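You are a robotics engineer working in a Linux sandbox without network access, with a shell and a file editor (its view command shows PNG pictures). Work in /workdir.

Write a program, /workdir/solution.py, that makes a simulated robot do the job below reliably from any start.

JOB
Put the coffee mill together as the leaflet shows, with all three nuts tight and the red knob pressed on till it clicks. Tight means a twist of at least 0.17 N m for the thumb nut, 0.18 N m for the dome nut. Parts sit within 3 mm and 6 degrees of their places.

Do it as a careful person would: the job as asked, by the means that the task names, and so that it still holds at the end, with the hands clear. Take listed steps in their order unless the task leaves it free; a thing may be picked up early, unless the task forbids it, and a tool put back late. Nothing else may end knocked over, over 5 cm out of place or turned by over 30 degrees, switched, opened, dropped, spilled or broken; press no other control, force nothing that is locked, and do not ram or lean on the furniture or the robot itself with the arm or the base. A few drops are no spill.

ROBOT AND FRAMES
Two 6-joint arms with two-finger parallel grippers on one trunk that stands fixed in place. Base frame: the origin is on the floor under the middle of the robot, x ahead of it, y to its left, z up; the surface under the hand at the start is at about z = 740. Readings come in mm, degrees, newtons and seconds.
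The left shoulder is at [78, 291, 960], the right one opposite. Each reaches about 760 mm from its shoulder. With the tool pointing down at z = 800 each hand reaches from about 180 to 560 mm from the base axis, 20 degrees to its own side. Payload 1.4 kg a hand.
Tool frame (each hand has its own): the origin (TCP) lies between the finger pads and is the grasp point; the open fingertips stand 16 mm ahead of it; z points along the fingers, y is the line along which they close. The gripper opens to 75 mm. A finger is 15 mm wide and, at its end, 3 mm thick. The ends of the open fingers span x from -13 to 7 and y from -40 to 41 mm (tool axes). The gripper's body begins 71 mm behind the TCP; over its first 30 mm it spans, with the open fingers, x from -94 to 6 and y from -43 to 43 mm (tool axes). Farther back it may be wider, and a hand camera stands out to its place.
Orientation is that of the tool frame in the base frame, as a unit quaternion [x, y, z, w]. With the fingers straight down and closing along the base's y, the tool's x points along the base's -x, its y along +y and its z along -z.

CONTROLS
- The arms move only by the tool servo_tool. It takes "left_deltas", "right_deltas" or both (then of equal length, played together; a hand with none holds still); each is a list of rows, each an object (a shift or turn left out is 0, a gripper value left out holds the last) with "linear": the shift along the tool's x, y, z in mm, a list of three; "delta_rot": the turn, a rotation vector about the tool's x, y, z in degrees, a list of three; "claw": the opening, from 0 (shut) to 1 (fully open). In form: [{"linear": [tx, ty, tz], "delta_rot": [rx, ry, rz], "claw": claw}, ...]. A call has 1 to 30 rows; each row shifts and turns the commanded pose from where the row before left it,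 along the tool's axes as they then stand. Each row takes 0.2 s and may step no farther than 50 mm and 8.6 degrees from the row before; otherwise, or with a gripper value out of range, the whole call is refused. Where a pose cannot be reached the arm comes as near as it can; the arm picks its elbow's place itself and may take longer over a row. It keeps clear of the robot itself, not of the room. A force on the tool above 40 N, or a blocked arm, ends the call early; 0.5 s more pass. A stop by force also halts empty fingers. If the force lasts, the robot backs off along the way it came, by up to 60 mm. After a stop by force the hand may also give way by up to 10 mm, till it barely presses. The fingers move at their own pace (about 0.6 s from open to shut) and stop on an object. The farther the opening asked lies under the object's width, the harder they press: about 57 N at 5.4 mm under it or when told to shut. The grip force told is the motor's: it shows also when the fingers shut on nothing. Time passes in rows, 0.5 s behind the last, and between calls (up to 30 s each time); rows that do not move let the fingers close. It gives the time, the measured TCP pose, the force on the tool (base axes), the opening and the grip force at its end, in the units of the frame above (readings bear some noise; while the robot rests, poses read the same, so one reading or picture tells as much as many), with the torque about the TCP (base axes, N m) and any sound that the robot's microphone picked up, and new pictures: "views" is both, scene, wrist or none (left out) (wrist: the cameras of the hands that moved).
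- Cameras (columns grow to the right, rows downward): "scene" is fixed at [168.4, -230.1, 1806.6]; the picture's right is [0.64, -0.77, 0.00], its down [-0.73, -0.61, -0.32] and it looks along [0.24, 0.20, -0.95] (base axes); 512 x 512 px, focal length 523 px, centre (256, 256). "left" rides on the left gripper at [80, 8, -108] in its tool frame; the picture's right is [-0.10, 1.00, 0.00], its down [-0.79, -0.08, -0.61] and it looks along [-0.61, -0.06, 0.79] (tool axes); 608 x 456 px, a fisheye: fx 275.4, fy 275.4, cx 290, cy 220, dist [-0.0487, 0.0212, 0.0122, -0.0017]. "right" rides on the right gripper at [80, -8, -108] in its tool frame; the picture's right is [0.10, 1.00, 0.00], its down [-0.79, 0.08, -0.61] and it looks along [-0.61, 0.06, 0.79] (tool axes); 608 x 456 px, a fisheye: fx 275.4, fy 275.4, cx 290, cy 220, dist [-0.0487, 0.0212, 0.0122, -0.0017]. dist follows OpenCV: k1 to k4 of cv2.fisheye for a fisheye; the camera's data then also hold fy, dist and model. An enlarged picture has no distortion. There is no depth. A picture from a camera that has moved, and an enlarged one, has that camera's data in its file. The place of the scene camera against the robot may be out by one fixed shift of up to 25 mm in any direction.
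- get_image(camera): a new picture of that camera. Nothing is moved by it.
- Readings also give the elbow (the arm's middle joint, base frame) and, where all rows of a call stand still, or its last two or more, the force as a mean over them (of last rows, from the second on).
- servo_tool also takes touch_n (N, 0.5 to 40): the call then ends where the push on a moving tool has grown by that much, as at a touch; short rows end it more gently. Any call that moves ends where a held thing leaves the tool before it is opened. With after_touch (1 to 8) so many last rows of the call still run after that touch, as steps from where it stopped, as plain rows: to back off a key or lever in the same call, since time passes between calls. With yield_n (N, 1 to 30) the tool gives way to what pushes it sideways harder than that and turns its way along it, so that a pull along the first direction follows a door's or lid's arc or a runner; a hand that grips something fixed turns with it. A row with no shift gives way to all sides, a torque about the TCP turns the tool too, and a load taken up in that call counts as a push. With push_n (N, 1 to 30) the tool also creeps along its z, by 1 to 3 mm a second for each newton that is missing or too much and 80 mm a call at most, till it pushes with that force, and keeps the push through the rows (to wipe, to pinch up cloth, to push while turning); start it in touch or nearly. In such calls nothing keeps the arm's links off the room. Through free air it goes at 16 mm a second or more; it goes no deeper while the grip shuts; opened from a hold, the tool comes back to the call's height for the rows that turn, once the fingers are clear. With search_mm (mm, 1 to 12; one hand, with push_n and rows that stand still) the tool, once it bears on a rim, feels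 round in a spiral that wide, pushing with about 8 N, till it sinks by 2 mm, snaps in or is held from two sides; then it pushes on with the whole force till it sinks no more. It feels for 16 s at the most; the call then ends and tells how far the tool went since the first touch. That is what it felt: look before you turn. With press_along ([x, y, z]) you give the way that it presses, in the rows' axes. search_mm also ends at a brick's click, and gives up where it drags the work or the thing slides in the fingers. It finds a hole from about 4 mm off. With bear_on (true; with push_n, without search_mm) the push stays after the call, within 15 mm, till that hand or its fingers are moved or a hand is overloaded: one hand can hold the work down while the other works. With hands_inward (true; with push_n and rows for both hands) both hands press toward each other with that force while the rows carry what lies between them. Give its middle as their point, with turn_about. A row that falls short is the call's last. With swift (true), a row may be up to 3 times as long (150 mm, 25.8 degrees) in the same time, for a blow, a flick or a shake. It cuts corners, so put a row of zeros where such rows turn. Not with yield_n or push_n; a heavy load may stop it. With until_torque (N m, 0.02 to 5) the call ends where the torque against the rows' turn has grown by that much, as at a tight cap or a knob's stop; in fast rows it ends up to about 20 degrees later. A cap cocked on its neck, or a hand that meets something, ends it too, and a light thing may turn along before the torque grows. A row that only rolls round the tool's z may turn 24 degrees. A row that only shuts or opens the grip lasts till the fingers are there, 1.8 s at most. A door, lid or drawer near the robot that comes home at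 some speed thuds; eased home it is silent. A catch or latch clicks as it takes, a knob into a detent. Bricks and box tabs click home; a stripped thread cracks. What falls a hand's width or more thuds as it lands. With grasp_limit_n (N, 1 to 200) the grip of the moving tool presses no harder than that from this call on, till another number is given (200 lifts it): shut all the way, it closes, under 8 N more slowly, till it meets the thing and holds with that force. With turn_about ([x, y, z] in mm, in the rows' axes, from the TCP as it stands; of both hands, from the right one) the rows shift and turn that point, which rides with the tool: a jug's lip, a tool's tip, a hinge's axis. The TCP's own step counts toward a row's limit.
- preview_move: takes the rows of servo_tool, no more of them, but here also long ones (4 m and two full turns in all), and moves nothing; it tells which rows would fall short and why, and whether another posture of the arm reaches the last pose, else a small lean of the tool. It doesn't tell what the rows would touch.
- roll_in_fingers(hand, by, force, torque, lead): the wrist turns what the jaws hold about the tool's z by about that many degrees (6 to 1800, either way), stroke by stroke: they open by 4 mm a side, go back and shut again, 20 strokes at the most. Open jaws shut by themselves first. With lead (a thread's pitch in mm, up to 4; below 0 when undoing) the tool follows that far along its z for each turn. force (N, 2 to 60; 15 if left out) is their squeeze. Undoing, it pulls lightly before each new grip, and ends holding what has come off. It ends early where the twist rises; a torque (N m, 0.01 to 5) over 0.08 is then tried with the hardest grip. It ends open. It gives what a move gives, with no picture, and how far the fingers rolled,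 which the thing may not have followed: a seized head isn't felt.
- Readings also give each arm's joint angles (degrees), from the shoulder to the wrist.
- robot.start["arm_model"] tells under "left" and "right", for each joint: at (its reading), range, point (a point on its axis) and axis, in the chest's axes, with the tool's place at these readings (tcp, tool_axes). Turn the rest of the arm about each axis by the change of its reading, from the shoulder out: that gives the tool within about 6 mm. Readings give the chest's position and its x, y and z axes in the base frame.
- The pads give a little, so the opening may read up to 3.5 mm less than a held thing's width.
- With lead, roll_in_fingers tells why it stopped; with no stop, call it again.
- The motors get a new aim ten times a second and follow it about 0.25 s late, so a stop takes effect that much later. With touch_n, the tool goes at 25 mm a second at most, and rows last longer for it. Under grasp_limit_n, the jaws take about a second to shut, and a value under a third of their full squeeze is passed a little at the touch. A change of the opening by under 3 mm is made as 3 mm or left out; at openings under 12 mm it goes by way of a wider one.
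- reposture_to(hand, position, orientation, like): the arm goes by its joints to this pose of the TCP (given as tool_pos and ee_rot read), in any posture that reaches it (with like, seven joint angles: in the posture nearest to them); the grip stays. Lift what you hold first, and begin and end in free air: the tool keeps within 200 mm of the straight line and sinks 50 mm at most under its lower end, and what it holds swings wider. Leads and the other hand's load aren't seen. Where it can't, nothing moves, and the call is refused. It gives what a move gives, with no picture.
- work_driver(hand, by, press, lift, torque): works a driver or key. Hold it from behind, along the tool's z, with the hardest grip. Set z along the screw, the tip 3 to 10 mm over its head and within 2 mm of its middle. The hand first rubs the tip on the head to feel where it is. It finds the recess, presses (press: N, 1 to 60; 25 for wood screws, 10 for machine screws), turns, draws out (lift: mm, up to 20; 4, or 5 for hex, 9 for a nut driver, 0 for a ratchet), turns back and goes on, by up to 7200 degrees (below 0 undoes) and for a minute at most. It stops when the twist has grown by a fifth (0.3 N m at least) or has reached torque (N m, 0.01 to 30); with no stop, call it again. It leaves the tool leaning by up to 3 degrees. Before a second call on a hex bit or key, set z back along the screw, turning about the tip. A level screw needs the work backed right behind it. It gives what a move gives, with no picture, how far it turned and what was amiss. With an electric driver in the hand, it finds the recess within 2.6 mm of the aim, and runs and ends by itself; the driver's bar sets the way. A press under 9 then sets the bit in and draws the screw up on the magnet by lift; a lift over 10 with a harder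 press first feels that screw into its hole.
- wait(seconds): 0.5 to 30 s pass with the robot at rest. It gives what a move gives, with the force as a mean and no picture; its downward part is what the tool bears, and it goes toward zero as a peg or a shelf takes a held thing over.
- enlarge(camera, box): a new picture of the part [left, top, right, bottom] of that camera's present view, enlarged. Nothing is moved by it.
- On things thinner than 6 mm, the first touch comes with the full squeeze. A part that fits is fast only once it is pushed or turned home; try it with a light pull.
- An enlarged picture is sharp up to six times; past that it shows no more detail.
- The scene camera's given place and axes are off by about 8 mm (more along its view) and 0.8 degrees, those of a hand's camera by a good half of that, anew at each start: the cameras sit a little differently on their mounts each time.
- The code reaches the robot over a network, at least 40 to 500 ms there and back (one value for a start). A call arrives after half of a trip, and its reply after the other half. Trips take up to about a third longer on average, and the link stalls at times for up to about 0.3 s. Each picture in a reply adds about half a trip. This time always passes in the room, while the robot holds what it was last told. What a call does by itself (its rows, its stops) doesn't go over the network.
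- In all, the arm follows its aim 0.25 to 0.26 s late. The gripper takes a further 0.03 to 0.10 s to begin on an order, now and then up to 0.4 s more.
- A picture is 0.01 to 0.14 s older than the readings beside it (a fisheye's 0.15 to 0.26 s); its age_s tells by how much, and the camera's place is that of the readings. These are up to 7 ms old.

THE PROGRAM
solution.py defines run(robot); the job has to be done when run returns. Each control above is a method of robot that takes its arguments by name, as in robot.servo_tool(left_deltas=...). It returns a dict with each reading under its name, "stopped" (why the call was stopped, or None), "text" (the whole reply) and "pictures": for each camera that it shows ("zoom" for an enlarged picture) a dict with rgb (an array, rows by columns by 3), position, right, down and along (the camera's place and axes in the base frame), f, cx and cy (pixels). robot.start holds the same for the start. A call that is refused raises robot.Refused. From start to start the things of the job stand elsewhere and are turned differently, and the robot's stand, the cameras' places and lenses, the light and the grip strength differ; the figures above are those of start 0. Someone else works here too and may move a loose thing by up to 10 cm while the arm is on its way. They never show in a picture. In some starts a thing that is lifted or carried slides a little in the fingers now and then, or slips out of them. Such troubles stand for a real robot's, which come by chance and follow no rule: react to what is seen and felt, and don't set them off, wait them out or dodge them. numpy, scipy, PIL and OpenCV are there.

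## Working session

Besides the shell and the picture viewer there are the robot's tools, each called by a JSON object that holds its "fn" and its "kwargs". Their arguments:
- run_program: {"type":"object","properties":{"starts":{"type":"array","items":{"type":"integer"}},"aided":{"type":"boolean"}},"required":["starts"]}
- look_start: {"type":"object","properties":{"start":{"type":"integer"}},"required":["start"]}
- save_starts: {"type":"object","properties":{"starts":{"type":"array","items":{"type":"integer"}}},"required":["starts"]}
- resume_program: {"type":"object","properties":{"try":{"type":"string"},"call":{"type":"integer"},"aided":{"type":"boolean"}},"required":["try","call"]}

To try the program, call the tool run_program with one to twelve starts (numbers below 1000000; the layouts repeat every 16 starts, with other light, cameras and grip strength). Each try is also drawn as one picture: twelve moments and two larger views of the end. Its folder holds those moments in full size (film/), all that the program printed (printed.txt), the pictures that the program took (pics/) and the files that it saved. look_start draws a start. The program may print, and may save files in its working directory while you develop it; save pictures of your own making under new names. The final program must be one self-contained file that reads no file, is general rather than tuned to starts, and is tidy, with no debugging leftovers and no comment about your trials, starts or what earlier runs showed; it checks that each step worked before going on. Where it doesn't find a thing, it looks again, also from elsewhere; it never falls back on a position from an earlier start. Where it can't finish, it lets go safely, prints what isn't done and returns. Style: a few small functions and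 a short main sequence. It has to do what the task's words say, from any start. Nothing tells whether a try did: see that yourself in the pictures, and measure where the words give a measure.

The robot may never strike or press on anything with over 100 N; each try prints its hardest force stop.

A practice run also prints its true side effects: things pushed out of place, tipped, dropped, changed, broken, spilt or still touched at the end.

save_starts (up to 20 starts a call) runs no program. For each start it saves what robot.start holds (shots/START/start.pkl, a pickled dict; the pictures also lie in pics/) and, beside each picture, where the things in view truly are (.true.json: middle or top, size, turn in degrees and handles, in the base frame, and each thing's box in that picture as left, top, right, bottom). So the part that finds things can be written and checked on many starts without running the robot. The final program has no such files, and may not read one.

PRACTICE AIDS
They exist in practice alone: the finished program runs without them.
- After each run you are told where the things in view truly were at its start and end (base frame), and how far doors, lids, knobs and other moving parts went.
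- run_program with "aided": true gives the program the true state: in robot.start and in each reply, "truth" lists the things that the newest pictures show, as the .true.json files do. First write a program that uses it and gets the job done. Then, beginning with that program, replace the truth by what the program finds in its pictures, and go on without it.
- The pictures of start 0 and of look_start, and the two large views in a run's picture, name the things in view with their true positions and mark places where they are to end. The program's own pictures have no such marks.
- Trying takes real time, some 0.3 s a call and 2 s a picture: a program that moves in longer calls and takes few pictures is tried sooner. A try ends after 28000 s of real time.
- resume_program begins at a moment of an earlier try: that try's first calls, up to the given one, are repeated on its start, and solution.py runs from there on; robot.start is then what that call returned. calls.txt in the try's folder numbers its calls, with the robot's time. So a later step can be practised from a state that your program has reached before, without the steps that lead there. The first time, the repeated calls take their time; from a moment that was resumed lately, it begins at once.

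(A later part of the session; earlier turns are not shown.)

```bash
cd /workdir; cat src/a_geometry.py src/b_vision.py
```

```text
"""Puts the coffee mill together in the order of its leaflet.

Parts are found by fitting their outlines to the hand cameras' pictures. Sightings of the case
calibrate the arms, and every step is looked at before the next one begins. Units: mm, degrees, N.
"""
from contextlib import suppress
from functools import cache
from itertools import product

import cv2
import numpy as np
from scipy.spatial import ConvexHull
from scipy.spatial.transform import Rotation

MAT = 740.0
inv, norm = np.linalg.inv, np.linalg.norm


class Failed(Exception):
    """A step did not work."""


class Slipped(Failed):
    """What the fingers held has left them."""


# ---------------------------------------------------------------- geometry

def unit(v):
    return v / (norm(v, axis=-1, keepdims=True) + 1e-12)


def frame(place=(0, 0, 0), turn=(0, 0, 0)):
    """A pose from a position and a rotation vector."""
    pose = np.eye(4)
    pose[:3, :3] = cv2.Rodrigues(np.radians(np.array(turn, float)))[0]
    pose[:3, 3] = place
    return pose


def shift(x=0, y=0, z=0):
    return frame((x, y, z))


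def turn(x=0, y=0, z=0):
    return frame(turn=(x, y, z))


def twist(six):
    return frame(six[:3], six[3:])


def untwist(pose):
    return np.r_[pose[:3, 3], Rotation.from_matrix(pose[:3, :3]).as_rotvec(degrees=True)]


def apply(pose, points):
    return np.asarray(points, float) @ pose[:3, :3].T + pose[:3, 3]


def between(a, b, share):
    step = untwist(inv(a) @ b)
    return a @ twist(step * share)


def wrap(angle, period=360):
    return (angle + period / 2) % period - period / 2


def heading(vector):
    return np.degrees(np.arctan2(vector[1], vector[0]))


def lean(pose):
    """The angle between a pose's z and the vertical."""
    return np.degrees(np.arccos(np.clip(pose[2, 2], -1, 1)))


def above(pose, height):
    return shift(z=height) @ pose


def about(place, rotation):
    """A turn about a place."""
    return frame(place, rotation) @ frame(-np.asarray(place))


def on_mat(x, y, yaw=0):
    return frame((x, y, MAT), (0, 0, yaw))


def pointing(place, yaw, tilt):
    """A tool pose, fingers down but leaning by tilt toward the heading yaw."""
    return frame(place, (0, 0, yaw)) @ turn(y=180 - tilt)


def slopes(function, at, step=1e-3):
    """The Jacobian of a function by differences."""
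    value = function(at)
    return np.stack([(function(at + step * d) - value) / step for d in np.eye(len(at))], -1)


# ---------------------------------------------------------------- kinematics

SIDES = {"left": 1, "right": -1}
RANGES = np.array([[-80, 80], [-88, 118], [20, 175], [-88, 88], [-88, 88], [-118, 118]], float)
AXES = (2, 1, 1, 1, 0, 2)
LINKS = ([0, 0, 0], [20, 0, 0], [0, 0, 264], [245, 0, 60], [0, 0, -74], [0, 0, 0])
ZEROS = (0, 0, -90, -90, 0, 0)
FLANGE = frame((-44, 0, -166.3), (0, 180, 0))
MASSES = ((1, [0, 0, 132], 1.2), (2, [120, 0, 50], 1.0), (3, [20, 0, -40], 0.45), (4, [0, 0, -10], 0.4),
          (5, [0, 0, -70], 0.7))


def shoulder(side):
    return np.array([60.0, 300.0 * SIDES[side], 960.0])


def chain(side, joints):
    """The frames of the six joints and of the tool."""
    frames = [frame(shoulder(side))]
    for link, axis, zero, angle in zip(LINKS, AXES, ZEROS, joints):
        frames.append(frames[-1] @ frame(link, np.eye(3)[axis] * (angle + zero)))
    return np.array(frames[1:] + [frames[-1] @ FLANGE])


def forward(side, joints):
    return chain(side, joints)[-1]


def inverse(side, pose):
    """The joint angles for a tool pose; not-a-number where it is too far."""
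    wrist = pose @ inv(FLANGE)
    swing = heading(wrist[:3, 3] - shoulder(side))
    wrist = turn(z=-swing) @ frame(-shoulder(side)) @ wrist
    pitch, bend, roll = Rotation.from_matrix(wrist[:3, :3]).as_euler("YXZ", degrees=True)
    x, _, z = wrist[:3, 3] - apply(turn(y=pitch), LINKS[4]) - LINKS[1]
    upper, fore = norm(LINKS[2]), norm(LINKS[3])
    cosine = (x * x + z * z - upper ** 2 - fore ** 2) / (2 * upper * fore)
    if abs(cosine) > 1:
        return np.full(6, np.nan)
    knee = np.arccos(cosine)
    lift = heading([z, x]) - heading([upper + fore * cosine, fore * np.sin(knee)])
    elbow = np.degrees(knee) + heading(LINKS[3][::2])
    return np.array([swing, lift, elbow, pitch + 180 - lift - elbow, bend, roll])


def leeway(joints):
    """How far the joints are from their limits."""
    return np.nan_to_num(np.minimum(joints - RANGES[:, 0], RANGES[:, 1] - joints).min(), nan=-99)


def torques(frames, place, force, moment=(0, 0, 0)):
    """The joint torques (N m) of a force at a place and a moment."""
    axes = frames[np.arange(6), :3, AXES]
    return ((np.cross(place - frames[:6, :3, 3], force) / 1000 + moment) * axes).sum(1)


def own_weight(side, joints):
    frames = chain(side, joints)
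    return sum(torques(frames, apply(frames[link], at), [0, 0, -9.81 * mass]) * (np.arange(6) <= link)
               for link, at, mass in MASSES)
# ---------------------------------------------------------------- shapes and pictures

class Shape:
    """A body as convex solids, with the edges that show on it and points on its skin."""

    def __init__(self, step=1.5, rough=0):
        """step: the spacing of its edge points; rough: how far the true edges stray from them."""
        self.step, self.rough, self.solids, self.cones, self.rims = step, rough, [], [], []
        self.points, self.ways, self.skin = np.zeros((3, 0, 3))

    def solid(self, corners):
        corners = np.array(corners, float)
        hull = ConvexHull(corners)
        self.solids.append(np.unique(hull.equations.round(5), axis=0))
        shares = np.array([(i, j, 12 - i - j) for i in range(13) for j in range(13 - i)]) / 12
        skin = np.vstack([corners, (shares @ corners[hull.simplices]).reshape(-1, 3)])
        self.skin = np.r_[self.skin, skin[np.unique(np.round(skin / 7), axis=0, return_index=True)[1]]]
        return self

    def edge(self, points, ways):
        self.points, self.ways = np.r_[self.points, points], np.r_[self.ways, ways]
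        return self

    def marks(self, length):
        count = int(length / self.step) + 1
        return (np.arange(count)[:, None] + 0.5) / count

    def line(self, *corners):
        for a, b in zip(np.array(corners[:-1], float), np.array(corners[1:], float)):
            shares = self.marks(norm(b - a))
            self.edge(a + shares * (b - a), 0 * shares + unit(b - a))
        return self

    def ring(self, radius, z, x=0, arc=(0, 360)):
        first, span = np.radians([arc[0], arc[1] - arc[0]])
        a = first + span * self.marks(max(radius, 2 * self.step) * span)
        return self.edge(np.c_[x + radius * np.cos(a), radius * np.sin(a), z + 0 * a],
                         np.c_[-np.sin(a), np.cos(a), 0 * a])

    def square(self, xs, ys, z):
        return self.line(*[(xs[i], ys[j], z) for i, j in ((0, 0), (1, 0), (1, 1), (0, 1), (0, 0))])

    def block(self, xs, ys, zs):
        return self.solid([(x, y, z) for x in xs for y in ys for z in zs])

    def box(self, xs, ys, zs):
        for x, y in ((x, y) for x in xs for y in ys):
            self.line((x, y, zs[0]), (x, y, zs[1]))
        return self.block(xs, ys, zs).square(xs, ys, zs[0]).square(xs, ys, zs[1])

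    def turned(self, *profile, x=0, outline=True):
        """A round solid from (radius, z) pairs."""
        for (r0, z0), (r1, z1) in zip(profile, profile[1:] if outline else ()):
            self.cones.append((np.array([x, 0., z0]), np.array([x, 0., z1]), r0, r1))
        return self.solid([(x + r * np.cos(a), r * np.sin(a), z)
                           for r, z in profile for a in np.radians(range(0, 360, 15))])

    def rounded(self, *profile):
        """A smooth round solid, of which only the silhouette shows."""
        normals = np.r_[[(0, -1)], unit(np.diff(profile, axis=0)) @ [[0, -1], [1, 0]], [(0, 1)]]
        self.rims += [(Shape(self.step).ring(*corner), *pair) for corner, *pair in zip(profile, normals, normals[1:])]
        return self.turned(*profile)

    def add(self, other, pose=np.eye(4)):
        self.solids += other.placed(pose)
        self.cones += [(apply(pose, a), apply(pose, b), *radii) for a, b, *radii in other.cones]
        self.skin = np.r_[self.skin, apply(pose, other.skin)]
        return self.edge(apply(pose, other.points), other.ways @ pose[:3, :3].T)

    def placed(self, pose):
        back = inv(pose)
        return [planes @ back for planes in self.solids]

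    def middle(self):
        return (self.skin.min(0) + self.skin.max(0)) / 2

    def radius(self):
        return norm(self.skin - self.middle(), axis=1).max()

    def outline(self, eye):
        """The edges and the silhouette lines of the round solids, as seen from eye."""
        points, ways = [self.points], [self.ways]
        for a, b, r0, r1 in self.cones:
            axis, shares = unit(b - a), self.marks(norm(b - a))
            height = (eye - a) @ axis
            out = eye - a - height * axis
            cosine = (r0 + (r1 - r0) * height / norm(b - a)) / norm(out)
            for sine in np.sqrt(1 - cosine ** 2) * np.array([1, -1]) if abs(cosine) < 1 else ():
                side = cosine * unit(out) + sine * np.cross(axis, unit(out))
                low, high = a + r0 * side, b + r1 * side
                points.append(low + shares * (high - low))
                ways.append(0 * shares + unit(high - low))
        for rim, below, above in self.rims:
            sights = eye - rim.points
            sights = np.c_[(sights[:, :2] * unit(rim.points[:, :2])).sum(1), sights[:, 2]]
            grazed = (sights @ below) * (sights @ above) < 0
            points.append(rim.points[grazed])
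            ways.append(rim.ways[grazed])
        return np.vstack(points), np.vstack(ways)


def hidden(points, eye, solids):
    """Which points lie behind one of the solids."""
    behind = np.zeros(len(points), bool)
    for planes in solids:
        rate = (eye - points) @ planes[:, :3].T
        share = (-0.06 - points @ planes[:, :3].T - planes[:, 3]) / np.where(abs(rate) < 1e-9, 1e-9, rate)
        behind |= np.where(rate < 0, share, 0).max(1).clip(0) < np.where(rate >= 0, share, 1).min(1)
    return behind


def gap(points, solids):
    """Roughly the least distance from the points to the solids; below 0 inside."""
    return min([(points @ planes[:, :3].T + planes[:, 3]).max(1).min(initial=999) for planes in solids] + [999])


def tint(vivid):
    """The logarithms of green over red and of green over blue."""
    return (vivid[..., 1:2] - vivid[..., ::2]) / 2.8


class View:
    """A picture with its camera's pose and the solids that stand in its way."""

    def __init__(self, picture, camera, screens=()):
        self.rgb, self.camera, self.screens = picture["rgb"], camera, list(screens)
        self.f, self.dist = picture["f"], picture.get("dist")
        self.centre = np.array([picture["cx"], picture["cy"]]) - 0.5
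        image = cv2.GaussianBlur(np.log(self.rgb.astype(np.float32) + 20), (0, 0), 1.0)
        self.vivid, self.grains, self.copies = cv2.transform(image, 2.8 * np.eye(3) - 2 / 3), {}, {}
        self.noise = np.median(norm(self.vivid[2::4] - self.vivid[:-2:4], axis=2)) / 2

    def shrunk(self, factor):
        """The same view with fewer pixels."""
        if factor > 1 and factor not in self.copies:
            rgb = cv2.resize(self.rgb, None, fx=1 / factor, fy=1 / factor, interpolation=cv2.INTER_AREA)
            cx, cy = (self.centre + 0.5) / factor
            picture = {"rgb": rgb, "f": self.f / factor, "cx": cx, "cy": cy, "dist": self.dist}
            self.copies[factor] = View(picture, self.camera, self.screens)
        return self.copies.get(factor, self)

    def bend(self, angle):
        return 1 + angle ** 2 * np.polyval(self.dist[::-1], angle ** 2)

    def project(self, points):
        local = apply(inv(self.camera), points)
        if self.dist is None:
            return local[..., :2] / local[..., 2:].clip(1e-3) * self.f + self.centre
        angle = np.arctan2(norm(local[..., :2], axis=-1, keepdims=True), local[..., 2:])
        return unit(local[..., :2]) * angle * self.bend(angle) * self.f + self.centre

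    def ray(self, pixels):
        flat = (np.asarray(pixels, float) - self.centre) / self.f
        size = norm(flat, axis=-1, keepdims=True)
        angle = np.arctan(size)
        for _ in range(0 if self.dist is None else 8):
            angle = size / self.bend(angle)
        return np.concatenate([unit(flat) * np.sin(angle), np.cos(angle)], -1) @ self.camera[:3, :3].T

    def inside(self, pixels, border=4):
        return ((pixels > border) & (pixels < np.array(self.rgb.shape[1::-1]) - border - 1)).all(-1)

    def tints(self, points):
        """The tints at those of the points that are in the picture."""
        pixels = self.project(points)
        return tint(self.vivid[tuple(pixels[self.inside(pixels)].round().astype(int).T[::-1])])

    def edges(self, shape, pose, others=()):
        """The visible edge points of a shape, their pixels and their normals in the picture."""
        eye = self.camera[:3, 3]
        points, ways = shape.outline(apply(inv(pose), eye))
        places = apply(pose, points)
        pixels = self.project(places)
        runs = self.project(apply(pose, points + 0.1 * ways)) - pixels
        keep = np.flatnonzero(self.inside(pixels) & (norm(runs, axis=1) * norm(places - eye, axis=1) > 0.02 * self.f))
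        keep = keep[~hidden(places[keep], eye, [*shape.placed(pose), *others, *self.screens])]
        return points[keep], pixels[keep], unit(runs[keep]) @ [[0, 1], [-1, 0]]

    def match(self, pixels, normals, width):
        """How far along each normal the picture's nearest edge lies, and how clear it is."""
        reach = int(2 * width) + 3
        steps, profile = np.arange(-reach, reach + 1), 0
        for aside in (-2, 0, 2):
            spots = (pixels + aside * normals @ [[0, 1], [-1, 0]])[:, None] + steps[:, None] * normals[:, None]
            profile = profile + cv2.remap(self.vivid, spots.astype(np.float32), None, cv2.INTER_CUBIC,
                                          borderMode=cv2.BORDER_REPLICATE) / 3
        slope = norm(profile[:, 2:] - profile[:, :-2], axis=2) / 2
        a, b, c, steps = slope[:, :-2], slope[:, 1:-1], slope[:, 2:], steps[2:-2]
        peaks = (b >= a) & (b > c)
        best = (peaks * (b - self.noise).clip(1e-4, 0.12) ** 0.8 * np.exp(-0.5 * (steps / width) ** 2)).argmax(1)
        a, b, c, peak = (table[np.arange(len(best)), best] for table in (a, b, c, peaks))
        clear = peak * ((b - 1.4 * self.noise) / 0.03).clip(0, 1)
        return steps[best] + peak * 0.5 * (a - c) / np.minimum(a - 2 * b + c, -1e-6), clear

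    def grain(self, scale):
        """The directions of the picture's edges at a coarser scale, as doubled angles."""
        if scale not in self.grains:
            small = cv2.resize(self.vivid, None, fx=1 / scale, fy=1 / scale, interpolation=cv2.INTER_AREA)
            gx, gy = cv2.Sobel(small, -1, 1, 0) / 8, cv2.Sobel(small, -1, 0, 1) / 8
            xx, yy, xy = (gx * gx).sum(2), (gy * gy).sum(2), (gx * gy).sum(2)
            self.grains[scale] = cv2.GaussianBlur(np.dstack([xx - yy, 2 * xy]) / (xx + yy + 3e-3)[..., None], (0, 0), 0.8)
        return self.grains[scale]

    def detail(self, place):
        """Pixels per mm at a place."""
        return self.f / norm(place - self.camera[:3, 3])

    def sweep(self, shape, pose, reach, slack=1.0, others=()):
        """Slides the outline over the picture by up to reach mm; gives the best score and pose."""
        middle = apply(pose, shape.middle())
        sight = middle - self.camera[:3, 3]
        _, pixels, normals = self.edges(shape, pose, others)
        scale = max(1, round(slack * self.detail(middle)))
        cells = int(reach * self.detail(middle) / scale) + 1
        size = 2 * cells + 1
        grain, votes = np.pad(self.grain(scale), ((cells, cells + 1),) * 2 + ((0, 0),)), np.zeros((size, size))
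        for (x, y), (nx, ny) in zip(((pixels + 0.5) / scale).astype(int), normals.astype(np.float32)):
            votes += grain[y:y + size, x:x + size] @ np.array([nx * nx - ny * ny, 2 * nx * ny])
        slide = (np.array(np.unravel_index(votes.argmax(), votes.shape))[::-1] - cells) * scale
        moved = frame(self.ray(self.project(middle) + slide) * norm(sight) - sight) @ pose
        return votes.max() / max(len(pixels), 30), moved


def within(shifts, turns, axes=np.eye(4)):
    """The information matrix of a pose that is known to so many mm and degrees along these axes."""
    both = np.kron(np.eye(2), axes[:3, :3])
    return both @ np.diag(np.r_[np.ones(3) * shifts, np.ones(3) * turns] ** -2.0) @ both.T


def hinged(shape, pivot, holds):
    """The information matrix about a shape's middle, from one about a pivot."""
    away = frame(pivot - shape.middle())
    rates = slopes(lambda x: untwist(inv(away) @ twist(x) @ away), np.zeros(6))
    return rates.T @ holds @ rates


def fit(views, shape, pose, holds, slack=1.0, others=()):
    """Draws a shape's edges onto those of the pictures.

    holds: how well the pose is known before, about the shape's middle and in its axes.
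    slack: by how many mm the edges may be off at first.
    Gives the pose, the share of edges that were found and the information matrix.
    """
    middle, prior = frame(shape.middle()), pose
    views = [view.shrunk(round(2 * shape.rough * view.detail(pose[:3, 3])) / 2) for view in views]
    widest = np.clip(1.3 * slack * views[0].detail(apply(pose, shape.middle())), 2, 20)
    for width in [*np.geomspace(widest, 1.5, int(np.log(widest) * 2.5) + 1), 1.5]:
        rows, misses, weights = [], [], []
        for view in views:
            points, pixels, normals = view.edges(shape, pose, others)
            if len(points):
                miss, weight = view.match(pixels, normals, width)
                points = points - middle[:3, 3]
                rows.append(slopes(lambda x: (view.project(apply(pose @ middle @ twist(x), points)) * normals).sum(1),
                                   np.zeros(6), 0.01))
                misses.append(miss)
                weights.append(weight)
        if not rows:
            return pose, 0.0, holds
        rows, miss, weight = np.vstack(rows), np.concatenate(misses), np.concatenate(weights)
        away, step = untwist(inv(prior @ middle) @ pose @ middle), np.zeros(6)
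        for _ in range(6):
            trust = weight / (1 + ((miss - rows @ step) / (0.5 * width)) ** 2) ** 2 / (4 + width ** 2)
            information = rows.T @ (rows * trust[:, None]) + holds
            step = np.linalg.solve(information, rows.T @ (trust * miss) - holds @ away)
        pose = pose @ middle @ twist(step) @ inv(middle)
    found = weight * np.exp(-0.5 * ((miss - rows @ step) / 1.5) ** 2)
    return pose, found.sum() / max(len(found), 15), information


def seek(view, shape, guesses, reach, holds, others=(), tries=1, slack=1.0):
    """Sweeps each guess over the picture and fits the most promising ones."""
    swept = sorted((view.sweep(shape, guess, reach, slack, others) for guess in guesses), key=lambda s: -s[0])
    return max((fit([view], shape, pose, holds, 1.5 * slack, others) for _, pose in swept[:tries]),
               key=lambda result: result[1])


def refit(view, shape, pose, holds, reach, others):
    """Fits a shape near where it should be; gives its pose and the share of its edges that were found."""
    guesses = [view.sweep(shape, pose, reach, 0.8, others)[1], pose]
    return max((fit([view], shape, guess, holds, 1.2, others)[:2] for guess in guesses), key=lambda result: result[1])
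```

```bash
cd /workdir; cat src/c_parts.py src/d_arm.py
```

```text
# ---------------------------------------------------------------- the parts (origin: middle of the foot)

TOP = 100.0
FRONT = Shape(3).line((-44.2, -62, 12), (-44.2, -62, 54), (44.2, -62, 54), (44.2, -62, 12))
FRONT.add(Shape(3).square((-25, 25), (64.4, 80.7), 0), frame((0, -62.1, 0), (90, 0, 0)))


def case_shape():
    """The drawer's opening faces -y."""
    case = Shape(4).block((-70, 70), (-70, 70), (0, 11)).square((-70, 70), (-70, 70), 11)
    case.box((-62, 62), (-62, 62), (12, 88.5)).box((-66.8, 66.8), (-66.8, 66.8), (88.5, TOP)).add(FRONT)
    half = Shape(2).ring(39.8, TOP, arc=(0, 180)).ring(21.7, TOP, arc=(18, 162))
    half.line((22, -5.45, TOP), (26.8, -5.45, TOP), (26.8, 5.45, TOP), (22, 5.45, TOP))
    half.add(Shape(2).turned((2.45, TOP), (2.45, 111)), shift(48, 48))
    return case.add(half).add(half, turn(z=180))


def drawer_shape():
    """The origin lies on the back of the front panel; the box runs along +y."""
    drawer = Shape(3).box((-47.5, 47.5), (-7.6, 0), (0, 45)).block((-43.1, 43.1), (0, 103), (0, 5))
    drawer.block((-43.1, -38.2), (0, 103), (0, 38)).block((38.2, 43.1), (0, 103), (0, 38)).block((-40, 40), (100.5, 105.6), (0, 38))
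    for z in (0, 38.2):
        drawer.line((-43.1, 0, z), (-43.1, 99, z)).line((43.1, 0, z), (43.1, 99, z)).line((-38, 105.6, z), (38, 105.6, z))
    drawer.line((-38.2, 0, 38.2), (-38.2, 100.5, 38.2), (38.2, 100.5, 38.2), (38.2, 0, 38.2))
    pull = Shape().turned((5, 0), (5, 9)).turned((8.9, 10.1), (8.9, 18.1)).ring(8.9, 10.1).ring(7.9, 19.1)
    return drawer.add(pull, frame((0, -7.6, 24.5), (90, 0, 0)))


def spindle_shape():
    spindle = Shape().turned((4, 0), (4, 10), outline=False).turned((15.25, 11.1), (15.25, 15), (7.35, 33.4))
    spindle.ring(15.25, 11.1).ring(7.35, 33.4).turned((5, 33.4), (5, 93)).ring(5, 93)
    return spindle.box((-3.3, 3.3), (-3.3, 3.3), (93, 103.6)).turned((3, 103.6), (3, 112)).ring(2, 112.8)


SQUARE = Shape(0.5).box((-3.3, 3.3), (-3.3, 3.3), (93, 103.6))


def ring_shape():
    ring = Shape(1).turned((20.8, 0.5), (20.8, 21.5)).ring(20.8, 0.4).ring(20.8, 22).ring(17.5, 22)
    return ring.box((20, 25.65), (-4.1, 4.1), (0, 8.9)).box((-25.65, -20), (-4.1, 4.1), (0, 8.9))


def hopper_shape():
    hopper = Shape(2).turned((25.15, 0), (25.15, 16.3)).turned((25.15, 16.3), (33, 34.3), (33, 41))
    hopper.ring(25.15, 2.5).ring(33, 46).ring(30.35, 46).ring(11.05, 41.5).ring(7.35, 41.5)
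    ear = Shape(2).block((23, 60), (-8.9, 8.9), (0, 2.5)).turned((11.85, 0), (11.85, 2.5), x=67.9, outline=False)
    for z in (0, 2.5):
        ear.ring(11.85, z, 67.9, (-125, 125)).line((24, 8.9, z), (58, 8.9, z)).line((24, -8.9, z), (58, -8.9, z))
    return hopper.add(ear.ring(3.4, 2.5, 67.9)).add(ear, turn(z=180))


def crank_shape():
    crank = Shape().turned((10.8, 0), (10.8, 11.6)).ring(10.8, 0.6).ring(10.8, 11.6)
    crank.square((-3.63, 3.63), (-3.63, 3.63), 11.6).turned((9.8, 0), (9.8, 8.2), x=82).ring(9.8, 0.6, 82).ring(9.8, 8.2, 82)
    crank.turned((3, 8.2), (3, 24.5), x=82).ring(2, 25.6, 82).block((8, 74), (-5.85, 5.85), (0, 7.2))
    for y, z in ((y, z) for y in (-5.85, 5.85) for z in (0.6, 7.2)):
        crank.line((10, y, z), (72, y, z))
    return crank


@cache
def hand_shape(width):
    """The gripper in its tool frame; only the fingers have edges."""
    finger = Shape().solid([(x, width / 2 + y, z) for z, back, thick in ((16, -6, 2.5), (-7, -26, 7), (-30, -46, 15.5))
                            for x in (6.5, back) for y in ((6.5 - x) / 30, thick)])
    finger.solid([(x, width / 2 + y, z) for z, back, thick in ((-30, -46, 15.5), (-43, -62, 20), (-57, -95, 24), (-70, -95, 24))
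                  for x in (6.5, back) for y in (0, thick)])
    for line in (((6.5, 2.8, 14.5), (6.5, 7.28, -10.44), (6.5, 15.41, -30)), ((-8.88, 0, 14), (-37.42, 1.22, -20)),
                 ((6.5, 0.6, 16), (6.5, 1.8, 16))):
        finger.line(*(np.array(line) + (0, width / 2, 0)))
    hand = Shape().add(finger).add(finger, np.diag([1., -1, 1, 1])).block((-95, 6.5), (-45, 45), (-100, -70))
    return hand.block((-120, 0), (-45, 45), (-200, -100))


@cache
def gripper(width):
    """The hand with its camera."""
    return Shape().add(hand_shape(width)).block((65, 103), (-28, 28), (-137, -100)).block((0, 65), (-15, 15), (-127, -112))


KIT = ("drawer", "spindle", "ring burr", "hopper", "thumb nut", "thumb nut", "bush", "lid", "collar", "crank", "dome nut", "knob")
SLAB_EDGE = Shape(5).block((150, 163), (-220, 220), (845, 857)).line((163, -220, 857), (163, 220, 857))
POST = Shape().turned((85, 860), (85, 1020), outline=False)
TRUNK = Shape().block((-100, 163), (-500, 500), (815, 860)).add(POST, shift(60, 300)).add(POST, shift(60, -300))
SHAPES = {
    "case": case_shape(), "drawer": drawer_shape(), "spindle": spindle_shape(), "ring burr": ring_shape(),
    "hopper": hopper_shape(), "crank": crank_shape(), "block": Shape(2).box((-30, 30), (-30, 30), (0, 20)).ring(4.5, 20),
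    "thumb nut": Shape(1).turned((6.95, 0), (6.95, 4.4)).turned((12.15, 4.4), (12.15, 13))
    .ring(6.95, 0).ring(12.15, 4.5).ring(11.5, 14).ring(2.8, 14),
    "bush": Shape(1).turned((7.1, 0), (7.1, 8.5)).turned((10.45, 8.5), (10.45, 26.9))
    .ring(7.1, 0.2).ring(10.45, 8.5).ring(10.45, 27).ring(5.3, 27),
    "lid": Shape().turned((33.9, 0.2), (33.9, 2), (14.9, 5), outline=False).turned((14.9, 5), (14.9, 13.5))
    .ring(33.9, 0.2).ring(33.9, 2).ring(14.9, 5).ring(14.45, 14).ring(11.05, 14),
    "collar": Shape(1).turned((16.95, 0.7), (16.95, 8), outline=False).ring(16.95, 0.7).ring(16.07, 9).ring(5.43, 9),
    "dome nut": Shape(1, 0.35).turned((11.3, 0), (12.66, 1.06), (12.79, 10)).ring(12.66, 1.06).ring(12.79, 10).ring(3.3, 0)
    .rounded((12.76, 10), (9.65, 15.5), (5.5, 17.2), (0.5, 17.7)),
    "knob": Shape(1).turned((10.05, 0), (10.05, 18)).ring(10.05, 0).ring(10.05, 18).ring(4.5, 0)
    .rounded((10.1, 18), (14.05, 23.3), (14.05, 31.45), (10.6, 34.5), (3, 36)),
}
# ---------------------------------------------------------------- one arm

# An arm's errors: joint offsets, give per N m, play, the place of its base and that of its camera.
USUAL_ERRORS = np.r_[np.zeros(6), 0, 0.055, 0.03, 0.28, 0.6, 0, 0.17, 0.06, 0.03, 0.03, 0.11, 0.07,
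                     0, 0, -2, 0, -1.15, 0, np.zeros(6)]
ERROR_SPREAD = np.r_[0.8, 1, 1, 3.5, 2.5, 3, 0.001, 0.03, 0.06, 0.2, 0.3, 0.001, np.full(6, 0.035),
                     4, 4, 2, 0.35, 0.35, 0.1, 3, 3, 4, 0.35, 0.35, 0.35]
FRICTION = np.array([0.3, 1.15, 0.9, 0.85, 0.7, 0.6])
SUBSETS = [np.flatnonzero([n >> joint & 1 for joint in range(6)]) for n in range(1, 64)]
STIFFNESS = np.array([1.4, 1.4, 1.4, 0.165, 0.165, 0.165])
OPEN, NO_LOAD = 75.0, (np.zeros(3), 0)


def camera_pose(picture):
    axes = np.array([picture["right"], picture["down"], picture["along"]]).T
    return frame(picture["position"], Rotation.from_matrix(axes).as_rotvec(degrees=True))


class Arm:
    """Moves a soft arm by its joints, against their friction, and tells where it truly is."""

    def __init__(self, robot, side):
        self.robot, self.side, self.errors = robot, side, USUAL_ERRORS.copy()
        self.reply = robot.start
        self.joints = self.order = inverse(side, self.reading(robot.start))
        self.flank, self.drag = np.zeros(6), np.array([-FRICTION, FRICTION])
        self.width, self.load, self.busy = OPEN, NO_LOAD, False
        self.bound_for, self.haven, self.shunned, self.clicks = None, None, [], 0
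        self.lens = robot.start["pictures"][side]
        self.mount = inv(self.reading(robot.start)) @ camera_pose(self.lens)
        self.fingers = inv(self.mount)
        self.find_fingers()

    def find_fingers(self):
        """Measures where the fingers sit before the camera."""
        view, hand = View(self.lens, self.mount), hand_shape(OPEN)
        guesses = [frame(self.mount[:3, 2] * depth) for depth in range(-12, 13, 2)]
        pose, found, _ = seek(view, hand, guesses, 10, within(5, 0.3), tries=4, slack=0.7)
        if found > 0.5:
            self.fingers = inv(self.mount) @ pose

    def reading(self, reply):
        rotation = Rotation.from_quat(reply[self.side + "_ee_rot"])
        return frame(reply[self.side + "_tool_pos"], rotation.as_rotvec(degrees=True))

    def camera(self, joints=None, flank=None, errors=None):
        joints, flank = self.joints if joints is None else joints, self.flank if flank is None else flank
        offset, give, play, base, mount = (self.errors if errors is None else errors).reshape(5, 6)
        true = joints + offset + give * own_weight(self.side, joints) - play * flank
        root = frame(shoulder(self.side))
        return root @ twist(base) @ inv(root) @ forward(self.side, true) @ self.mount @ twist(mount)

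    def hand(self, joints=None, flank=None):
        return self.camera(joints, flank) @ self.fingers

    @property
    def pose(self):
        return self.hand()

    def body(self):
        return Thing("hand", self.pose, gripper(round(self.width)))

    def off_trunk(self, joints, width):
        """How much nearer to the trunk the robot would let the hand come."""
        return gap(apply(forward(self.side, joints), gripper(width).skin), TRUNK.solids) - 4

    def solve(self, goal):
        """The joint readings at which the hand truly is at the goal."""
        aim = goal @ inv(self.hand()) @ forward(self.side, self.joints)
        for _ in range(3):
            joints = inverse(self.side, aim)
            if np.isnan(joints).any():
                break
            aim = aim @ inv(self.hand(joints, np.zeros(6))) @ goal
        return inverse(self.side, aim)

    def track(self, joints):
        play = USUAL_ERRORS[12:18]
        self.flank, self.joints = (self.flank + (joints - self.joints) / play).clip(-1, 1), joints

    def note(self, reply):
        self.track(inverse(self.side, self.reading(reply)))
        self.width, self.reply = reply[self.side + "_grip_width"], reply
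        log("joints", self)

    def ask(self, control, **arguments):
        try:
            reply = getattr(self.robot, control)(**arguments)
        except self.robot.Refused as refusal:
            raise Failed(f"{control} was refused: {refusal}") from refusal
        self.clicks += any(sound in str(reply.get("heard")) for sound in ("click", "snap"))
        return reply

    def sag(self, joints):
        """How far the joints give under the load: a weight at a point of the hand."""
        frames, (point, weight) = chain(self.side, joints), self.load
        return torques(frames, apply(frames[-1], point), [0, 0, -weight]) / STIFFNESS

    def send(self, orders, width=None, **options):
        """Plays commanded joint angles as rows, after setting the jaws to a width."""
        rows = [] if width is None else [{"claw": float(np.clip(width / OPEN, 0, 1))}]
        for order in (order - self.sag(order) for order in orders):
            first, whole = self.order, untwist(inv(forward(self.side, self.order)) @ forward(self.side, order))
            count = int(max(norm(whole[:3]) / 45, norm(whole[3:]) / (24 if options.get("swift") else 8))) + 1
            for k in range(1, count + 1):
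                last, self.order = self.order, first + (order - first) * k / count
                step = untwist(inv(forward(self.side, last)) @ forward(self.side, self.order))
                rows.append({"linear": step[:3].tolist(), "delta_rot": step[3:].tolist()})
        for k in range(0, len(rows), 30):
            self.note(self.ask("servo_tool", **{self.side + "_deltas": rows[k:k + 30]}, **options))
            trouble = self.reply["stopped"] or any("out of reach" in key for key in self.reply) and "out of reach"
            if trouble:
                self.order = self.joints
                self.resync()
                raise (Slipped if "left the tool" in trouble else Failed)(f"the {self.side} arm was held up: {trouble}")

    def follow(self, path, **options):
        """Leads the joints along a path, ahead of it by their friction."""
        orders, last, lead = [], self.joints, self.order + self.sag(self.joints) - self.joints
        if min(leeway(joints) for joints in path) < min(0, leeway(self.joints) - 1):
            raise Failed(f"the {self.side} arm can't reach there")
        for joints in path:
            lead = (lead + 8 * (joints - last)).clip(*self.drag * 0.9)
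            orders.append(joints + lead)
            last = joints
        self.send(orders + [orders[-1], orders[-1], last + self.drag.mean(0)], **options)

    def straight(self, goal, start=None, step=12):
        """The joint path of a straight line."""
        start = self.hand() if start is None else start
        way = untwist(inv(start) @ goal)
        count = int(max(norm(way[:3]) / step, norm(way[3:]) / 6)) + 1
        return [self.solve(between(start, goal, k / count)) for k in range(1, count + 1)]

    def way(self, pose, point, weights):
        """The weighted shift of a point of the hand and its turn, from here to a pose, in the room's axes."""
        now = self.pose
        return np.r_[apply(pose, point) - apply(now, point), untwist(pose @ inv(now))[3:]] * weights

    def nudge(self, goal, point, weights):
        """One pulse toward the goal, by the few joints that help most."""
        rates = slopes(lambda joints: self.way(self.hand(joints), point, weights), self.joints)
        wanted = self.way(goal, point, weights)
        options = []
        for subset in SUBSETS:
            step = np.zeros(6)
            step[subset] = np.linalg.lstsq(rates[:, subset], wanted, rcond=None)[0]
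            scatter = (0.09 * FRICTION ** 0.5 * (step != 0) + 0.15 * abs(step)) * norm(rates, axis=0)
            options.append((norm(wanted - rates @ step) ** 2 + norm(scatter) ** 2, tuple(step)))
        step, before = np.array(min(options)[1]), self.joints
        way_of, up = np.sign(step), (step > 0).astype(int)
        step += (way_of - self.flank) * abs(way_of) * self.errors[12:18]
        rest = self.drag.mean(0)
        pulse = before + step + np.where(way_of, 1.1 * self.drag[up, range(6)], rest)
        self.send([pulse, pulse, before + step + rest])
        short = (before + step - self.joints) * abs(way_of)
        stuck = way_of * (abs(self.joints - before) < 0.05)
        self.drag[up, range(6)] += (0.4 * short + 0.03 * stuck).clip(-0.2, 0.2)
        self.drag = self.drag.clip([-2.2 * FRICTION, 0.2 * FRICTION], [-0.2 * FRICTION, 2.2 * FRICTION])

    def settle(self, goal, tolerance, point=(0, 0, 0), weights=(1, 1, 1, 0.5, 0.5, 0.5)):
        """Nudges the hand till this point of it is where the goal has it."""
        if abs(self.solve(goal) - self.joints)[:5].max() > 1.5:
            self.move(goal)
        for _ in range(8):
            if norm(self.way(goal, point, weights)) < tolerance:
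                break
            self.nudge(goal, point, weights)

    def move(self, goal, tolerance=None):
        self.follow(self.straight(goal))
        if tolerance:
            self.settle(goal, tolerance)

    def relax(self):
        """Stops pushing."""
        self.send([self.joints + self.drag.mean(0)])

    def jaws(self, width):
        self.send([], width)

    def resync(self):
        """Makes the robot's commanded pose the present one, as rows add up small errors."""
        pose = forward(self.side, self.joints)
        with suppress(Failed):
            self.note(self.ask("reposture_to", hand=self.side, position=pose[:3, 3].tolist(),
                               orientation=Rotation.from_matrix(pose[:3, :3]).as_quat().tolist(),
                               like=self.reply[self.side + "_joint angles"]))
            self.order = inverse(self.side, pose)

    def look(self, place=None, radius=0):
        """A picture from the hand's camera: all of it, or enlarged to so many mm round a place."""
        camera = self.camera()
        if place is None:
            picture = self.ask("get_image", camera=self.side)["pictures"][self.side]
        else:
            middle = View(self.lens, camera).project(np.array(place, float)).clip(50, (558, 406))
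            half = np.clip(self.lens["f"] * np.arctan2(radius, norm(place - camera[:3, 3])), 50, 170)
            box = np.r_[middle - half, middle + half].clip(0, (608, 456, 608, 456))
            picture = self.ask("enlarge", camera=self.side, box=[int(edge) for edge in box])["pictures"]["zoom"]
        view = View(picture, camera, hand_shape(round(self.width)).placed(self.pose))
        view.arm, view.joints, view.flank = self, self.joints, self.flank
        return view


def swing(start, goal, step=4.0):
    """The joint path that turns all joints evenly."""
    count = int(abs(goal - start).max() / step) + 1
    return [start + (goal - start) * k / count for k in range(1, count + 1)]
```

```bash
cd /workdir; cat src/e_calibration.py src/f_world.py src/g_survey.py
```

```text
# ---------------------------------------------------------------- calibration on the case

CASE = SHAPES["case"]
FREE = within(25, 6)


class Calibration:
    """A Kalman filter over both arms' errors and the case's place on the mat."""

    def __init__(self, arms, case):
        self.arms = arms
        self.state = np.r_[USUAL_ERRORS, USUAL_ERRORS, case[:2, 3], heading(case[:3, 0])]
        self.spread = np.diag(np.r_[ERROR_SPREAD, ERROR_SPREAD, 30, 30, 5] ** 2.0)
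        self.publish()

    def publish(self):
        for k, arm in enumerate(self.arms):
            arm.errors = self.state[30 * k:30 * k + 30]
        self.pose = on_mat(*self.state[60:])

    def correct(self, view):
        """Puts an earlier picture's camera where it is now known to have been."""
        camera = view.arm.camera(view.joints, view.flank)
        view.screens, view.camera = [planes @ view.camera @ inv(camera) for planes in view.screens], camera

    def search(self, view):
        """Looks for the case in a picture, as far round as the filter is unsure, and learns from it."""
        self.correct(view)
        first = 30 * self.arms.index(view.arm)
        guesses = [view.camera @ inv(view.arm.camera(view.joints, view.flank, state[first:first + 30])) @ on_mat(*state[60:])
                   for state in np.random.default_rng(0).multivariate_normal(self.state, 2 * self.spread, 60)]
        pose = seek(view, CASE, guesses, 40, FREE, tries=6, slack=2.5)[0]
        pose, found, information = fit([view], CASE, pose, FREE, 2)
        log("sighting", view.arm.side, found, untwist(inv(self.pose) @ pose))
        return [(view, self.learn(view, pose, information))] if found > 0.6 else []

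    def learn(self, view, case, information):
        """Takes in a sighting of the case; gives where it is seen by the corrected camera."""
        middle, seen = frame(CASE.middle()), inv(view.camera) @ case
        used = np.r_[np.arange(30) + 30 * self.arms.index(view.arm), 60, 61, 62]

        def miss(x):
            camera = view.arm.camera(view.joints, view.flank, x[:30]) @ twist(x[33:])
            return untwist(inv(camera @ seen @ middle) @ on_mat(*x[30:33]) @ middle)

        state = self.state
        for _ in range(2):
            x = np.r_[state[used], np.zeros(6)]
            rates, rows = slopes(miss, x), np.zeros((6, 63))
            rows[:, used] = rates[:, :33]
            noise = inv(information) + rates[:, 33:] @ inv(within(0.5, 0.17)) @ rates[:, 33:].T
            surprise = miss(x) + rows @ (self.state - state)
            expected = rows @ self.spread @ rows.T + noise
            expected += noise * max(0, surprise @ inv(expected) @ surprise / 15 - 1)
            gain = self.spread @ rows.T @ inv(expected)
            state = self.state - gain @ surprise
        self.state, self.spread = state, self.spread - gain @ rows @ self.spread
        self.publish()
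        self.correct(view)
        return view.camera @ seen
# ---------------------------------------------------------------- the things, and moving among them

HEIGHTS = (0, 30, 60, 100, 150, 200)


class Thing:
    """A shape that lies on the mat, or rides on a hand or on the case."""

    def __init__(self, kind, pose, shape=None):
        self.kind, self.shape, self.carrier, self.local = kind, shape or SHAPES[kind], None, pose
        self.reach, self.centre = self.shape.radius(), self.shape.middle()
        self.seat, self.fitted, self.astray = None, False, False

    @property
    def pose(self):
        return self.local if self.carrier is None else self.carrier.pose @ self.local

    def put(self, pose, carrier=None):
        self.carrier, self.local = carrier, pose if carrier is None else inv(carrier.pose) @ pose

    def seen_at(self, pose):
        """Notes where it was seen; a round thing's spin doesn't show."""
        spin = untwist(inv(self.pose) @ pose)[5] * (self.kind not in PERIODS)
        self.put(pose @ turn(z=-spin), self.carrier)

    def mounted(self):
        return isinstance(self.carrier, Thing)

    def middle(self):
        return apply(self.pose, self.centre)

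    def skin(self):
        return apply(self.pose, self.shape.skin)

    def solids(self):
        return self.shape.placed(self.pose)

    def gap(self, points):
        """Roughly the least distance of the points from it, up to 40 mm."""
        points = apply(inv(self.pose), points)
        near = points[(abs(points - self.centre) < self.shape.skin.max(0) - self.centre + 40).all(1)]
        return min(gap(near, self.shape.solids), 40) if len(near) else 40


def bearing(arm, place):
    return heading(place[:2] - shoulder(arm.side)[:2])


def lookout(arm, inward=-20, distance=240):
    """A high posture, turned toward the middle by so many degrees; by default out of the way."""
    yaw = -SIDES[arm.side] * inward
    place = apply(frame(shoulder(arm.side), (0, 0, yaw)), (distance, 0, 80))
    return inverse(arm.side, pointing(place, yaw, 10))


def raised(arm, joints, height):
    """The posture with the tool so much higher, leaning and drawn back as far as that needs."""
    pose = forward(arm.side, joints)
    inward = unit((shoulder(arm.side) - pose[:3, 3]) * [1, 1, 0])
    height = min(height, max(0, 1080 - pose[2, 3]))
    for back in range(0, 240 if height else 0, 10):
        leaning = about(pose[:3, 3], np.cross((0, 0, 1), inward) * min(back, 40) / 4) @ pose
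        higher = inverse(arm.side, frame(inward * max(0, back - 40) + [0, 0, height]) @ leaning)
        if leeway(higher) > 2:
            return higher
    return joints


def arches(arm, goal):
    """Ever higher joint paths to a goal."""
    for height in HEIGHTS:
        up, down = ([raised(arm, end, rung) for rung in np.linspace(0, height, height // 50 + 2)] for end in (arm.joints, goal))
        stops = up + down[::-1]
        steps = [joints for a, b in zip(stops, stops[1:]) if norm(b - a) > 0.01 for joints in swing(a, b)]
        yield np.array([arm.joints, *steps[:-1], goal])


def swerved(path, step, chance):
    """The path with a random swerve round one of its steps."""
    before, after = np.minimum(chance.integers(2, 20, 2), (step, len(path) - 1 - step))
    bump = np.interp(range(len(path)), [step - before, step, step + after], [0, 1, 0])
    swerve = np.outer(bump, chance.normal(0, chance.uniform(0.3, 1.6) * min(before, after), 6))
    return (path + swerve).clip(np.minimum(path, RANGES[:, 0] + 3), np.maximum(path, RANGES[:, 1] - 3))


class Bench:
    """Knows where everything is and moves the arms clear of it."""

    def __init__(self, arms, case):
        self.arms, self.case, self.trunk = arms, Thing("case", case), Thing("trunk", np.eye(4), TRUNK)
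        self.things, self.bounds, self.reserved = [self.case, self.trunk], None, np.zeros(GRID.shape[:2], bool)
        self.last_seen, self.mishaps = self.case.middle(), 0

    def named(self, kind):
        return [thing for thing in self.things if thing.kind == kind]

    def fitted(self, *kinds):
        return [thing for kind in kinds for thing in self.named(kind) if thing.fitted]

    def loose(self):
        return [thing for thing in self.things if thing.kind in KIT and thing.carrier is None]

    def carried(self, carrier):
        return [thing for thing in self.things if thing.carrier is carrier]

    def inside(self, margin):
        """The cells that lie on the mat by this margin."""
        return (abs(GRID[..., :2] - self.bounds.mean(0)) < np.ptp(self.bounds, axis=0) / 2 - margin).all(2)

    def other(self, arm):
        return self.arms[1 - self.arms.index(arm)]

    def obstacles(self, but):
        """The things, and a hand that holds the work."""
        return [thing for thing in self.things if thing not in but] + [arm.body() for arm in self.arms if arm.busy]

    def solids(self, but=()):
        return [planes for thing in self.obstacles(but) for planes in thing.solids()]

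    def room(self, points, but=()):
        return min(thing.gap(points) for thing in self.obstacles(but))

    def crowding(self, arm, path):
        """At each step of a path, by what share the hand and its load have less room than they should."""
        load, hands = self.carried(arm), np.array([arm.hand(joints) for joints in path])
        skin = np.vstack([arm.body().shape.skin] + [apply(thing.local, thing.shape.skin) for thing in load])
        room = np.array([min(self.room(points, load), points[:, 2].min() - MAT, arm.off_trunk(joints, round(arm.width)))
                         for joints, points in zip(path, (apply(hand, skin) for hand in hands))])
        wanted = np.minimum(*(room[end] - 1 + 0.15 * norm(hands[:, :3, 3] - hands[end, :3, 3], axis=1) for end in (0, -1)))
        return (wanted.clip(None, 20) - room).clip(0) / wanted.clip(3, 20)

    def route(self, arm, goal):
        """A joint path over or round whatever is in the way."""
        routes, chance = [], np.random.default_rng(self.mishaps)
        for path in arches(arm, goal):
            routes.append((self.crowding(arm, path), path))
            if not routes[-1][0].any():
                return path[1:]
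        for count in range(240):
            routes.sort(key=lambda route: route[0].max() + route[0].sum() / 10)
            if routes[0][0].max() < 0.3 + count / 400:
                break
            rank = chance.integers(len(routes)) // 2
            crowding, path = routes[rank]
            path = swerved(path, crowding.argmax(), chance)
            routes[rank] = min(routes[rank], (self.crowding(arm, path), path), key=lambda route: route[0].max() + route[0].sum() / 10)
        log("route", arm.side, count, routes[0][0].max())
        return routes[0][1][1:]

    def park(self, arm):
        arm.haven = None
        if abs(arm.joints - lookout(arm)).max() > 6:
            arm.follow(self.route(arm, lookout(arm)))

    def travel(self, arm, goal):
        """Takes a hand through free air to a pose or to joint angles, with the other one out of the way."""
        goal = arm.solve(goal) if goal.ndim == 2 else goal
        if leeway(goal) < 0:
            raise Failed(f"the {arm.side} arm can't reach there")
        if not self.other(arm).busy:
            self.park(self.other(arm))
        arm.bound_for, arm.haven = arm.hand(goal), None
        arm.follow(self.route(arm, goal))
        arm.haven = arm.pose

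    def watch(self, place, radius, but=(), aside=0):
        """Takes a camera to where it sees a place, if it can from so far aside, and gives its picture."""
        points = place + np.array([(0, 0, 25), (25, 0, 5), (-25, 0, 5), (0, 25, 5), (0, -25, 5), (0, 0, 60)])
        options, solids, aside = [], self.solids(but), (aside + 40 * self.mishaps) % 80
        for arm, by, (tilt, away) in product(self.arms, (0, -40, 40), ((0, 160), (15, 165), (30, 185), (45, 225), (55, 330))):
            pose = pointing(place, bearing(arm, place) + by, tilt) @ shift(z=-away)
            if not arm.busy and leeway(inverse(arm.side, pose)) > 0 and leeway(arm.solve(pose)) > 3:
                seen = 1 - hidden(points, apply(pose, arm.mount[:3, 3]), solids).mean()
                room = min(self.room(apply(pose, gripper(OPEN).skin)), arm.off_trunk(arm.solve(pose), OPEN) + 10)
                options.append((seen - tilt / 200 - abs(abs(by) - aside) / 400 - norm(arm.pose[:3, 3] - place) / 2000
                                - max(0, 25 - room), arm, pose))
        if not options:
            raise Failed("no camera gets there")
        _, arm, pose = max(options, key=lambda option: option[0])
        self.travel(arm, pose)
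        return arm.look(place + (0, 0, 20), radius)
# ---------------------------------------------------------------- finding the case

def spot_case(views):
    """Searches wide pictures for the case; a quarter turn is left open."""
    guesses = [on_mat(x, y, yaw) for x in (300, 430, 560) for y in (-170, 0, 170) for yaw in range(0, 90, 10)]
    return max((seek(view, CASE, guesses, 85, within(15, 3), tries=6, slack=3.5) for view in views),
               key=lambda result: result[1])[0]


def see_case(view, guess, others=(), shape=CASE):
    """Fits the case near a rough guess."""
    middle = frame(apply(guess, CASE.middle()))
    sight = unit(middle[:3, 3] - view.camera[:3, 3])
    guesses = [middle @ frame(sight * depth, sight * roll) @ inv(middle) @ guess
               for roll in (-5, -2.5, 0, 2.5, 5) for depth in (-14, 0, 14)]
    pose = seek(view, shape, guesses, 45, FREE, others, tries=4, slack=2)[0]
    return fit([view], shape, pose, FREE, 2, others)


def facing(sightings):
    """By how many quarter turns the case was taken wrongly, judged by its studs, slots and front."""
    def score(view, case):
        _, pixels, normals = view.edges(FRONT, case, CASE.placed(case))
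        miss, clear = view.match(pixels, normals, 2) if len(pixels) else np.zeros((2, 0))
        return fit([view], CASE, case, FREE, 0.5)[1] + (clear * (abs(miss) < 2) - 0.45).sum() / len(FRONT.points)

    return max((0, 90, 180, 270), key=lambda yaw: sum(score(view, case @ turn(z=yaw)) for view, case in sightings))


def case_views(arm, calibration):
    """Looks at the case from all round, as far as the arm reaches."""
    sightings = []
    for aside, tilt in ((0, 35), (0, 52), (-40, 40), (-45, 22), (-85, 22), (0, 15), (45, 22), (85, 22), (40, 40)):
        middle = apply(calibration.pose, (0, 0, 65))
        pose = pointing(middle, bearing(arm, middle) + aside, tilt) @ shift(z=-190)
        if leeway(arm.solve(pose)) > 4 and gap(apply(pose, gripper(OPEN).skin), TRUNK.solids) > 25:
            arm.follow(swing(arm.joints, arm.solve(pose)))
            sightings += calibration.search(arm.look(middle, 135))
    return sightings


def calibrate_from(arms, post):
    """Spots the case from a lookout and calibrates the arms on it; gives its pose."""
    views, sightings = [], []
    for arm in arms:
        arm.follow(swing(arm.joints, lookout(arm)))
    for arm in arms:
        arm.follow(swing(arm.joints, lookout(arm, *post)))
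        views.append(arm.look())
        arm.follow(swing(arm.joints, lookout(arm)))
    calibration = Calibration(arms, spot_case(views))
    for view in views:
        calibration.search(view)
    for arm in arms:
        sightings += case_views(arm, calibration)
        arm.follow(swing(arm.joints, lookout(arm)))
    if len(sightings) < 4 or len({view.arm for view, _ in sightings}) < 2:
        raise Failed("the case was not found")
    right_way = turn(z=facing(sightings))
    fits = [(view, *see_case(view, case @ right_way)) for view, case in sightings]
    calibration = Calibration(arms, calibration.pose @ right_way)
    for view, case, found, information in fits:
        if found > 0.88 * np.median([fitted[2] for fitted in fits if fitted[0].arm is view.arm]):
            calibration.learn(view, case, information)
    return calibration.pose


def calibrate(arms):
    for post in ((35, 330), (50, 300), (15, 330)):
        with suppress(Failed, ValueError):
            return calibrate_from(arms, post)
    raise Failed("the case was not found")
```

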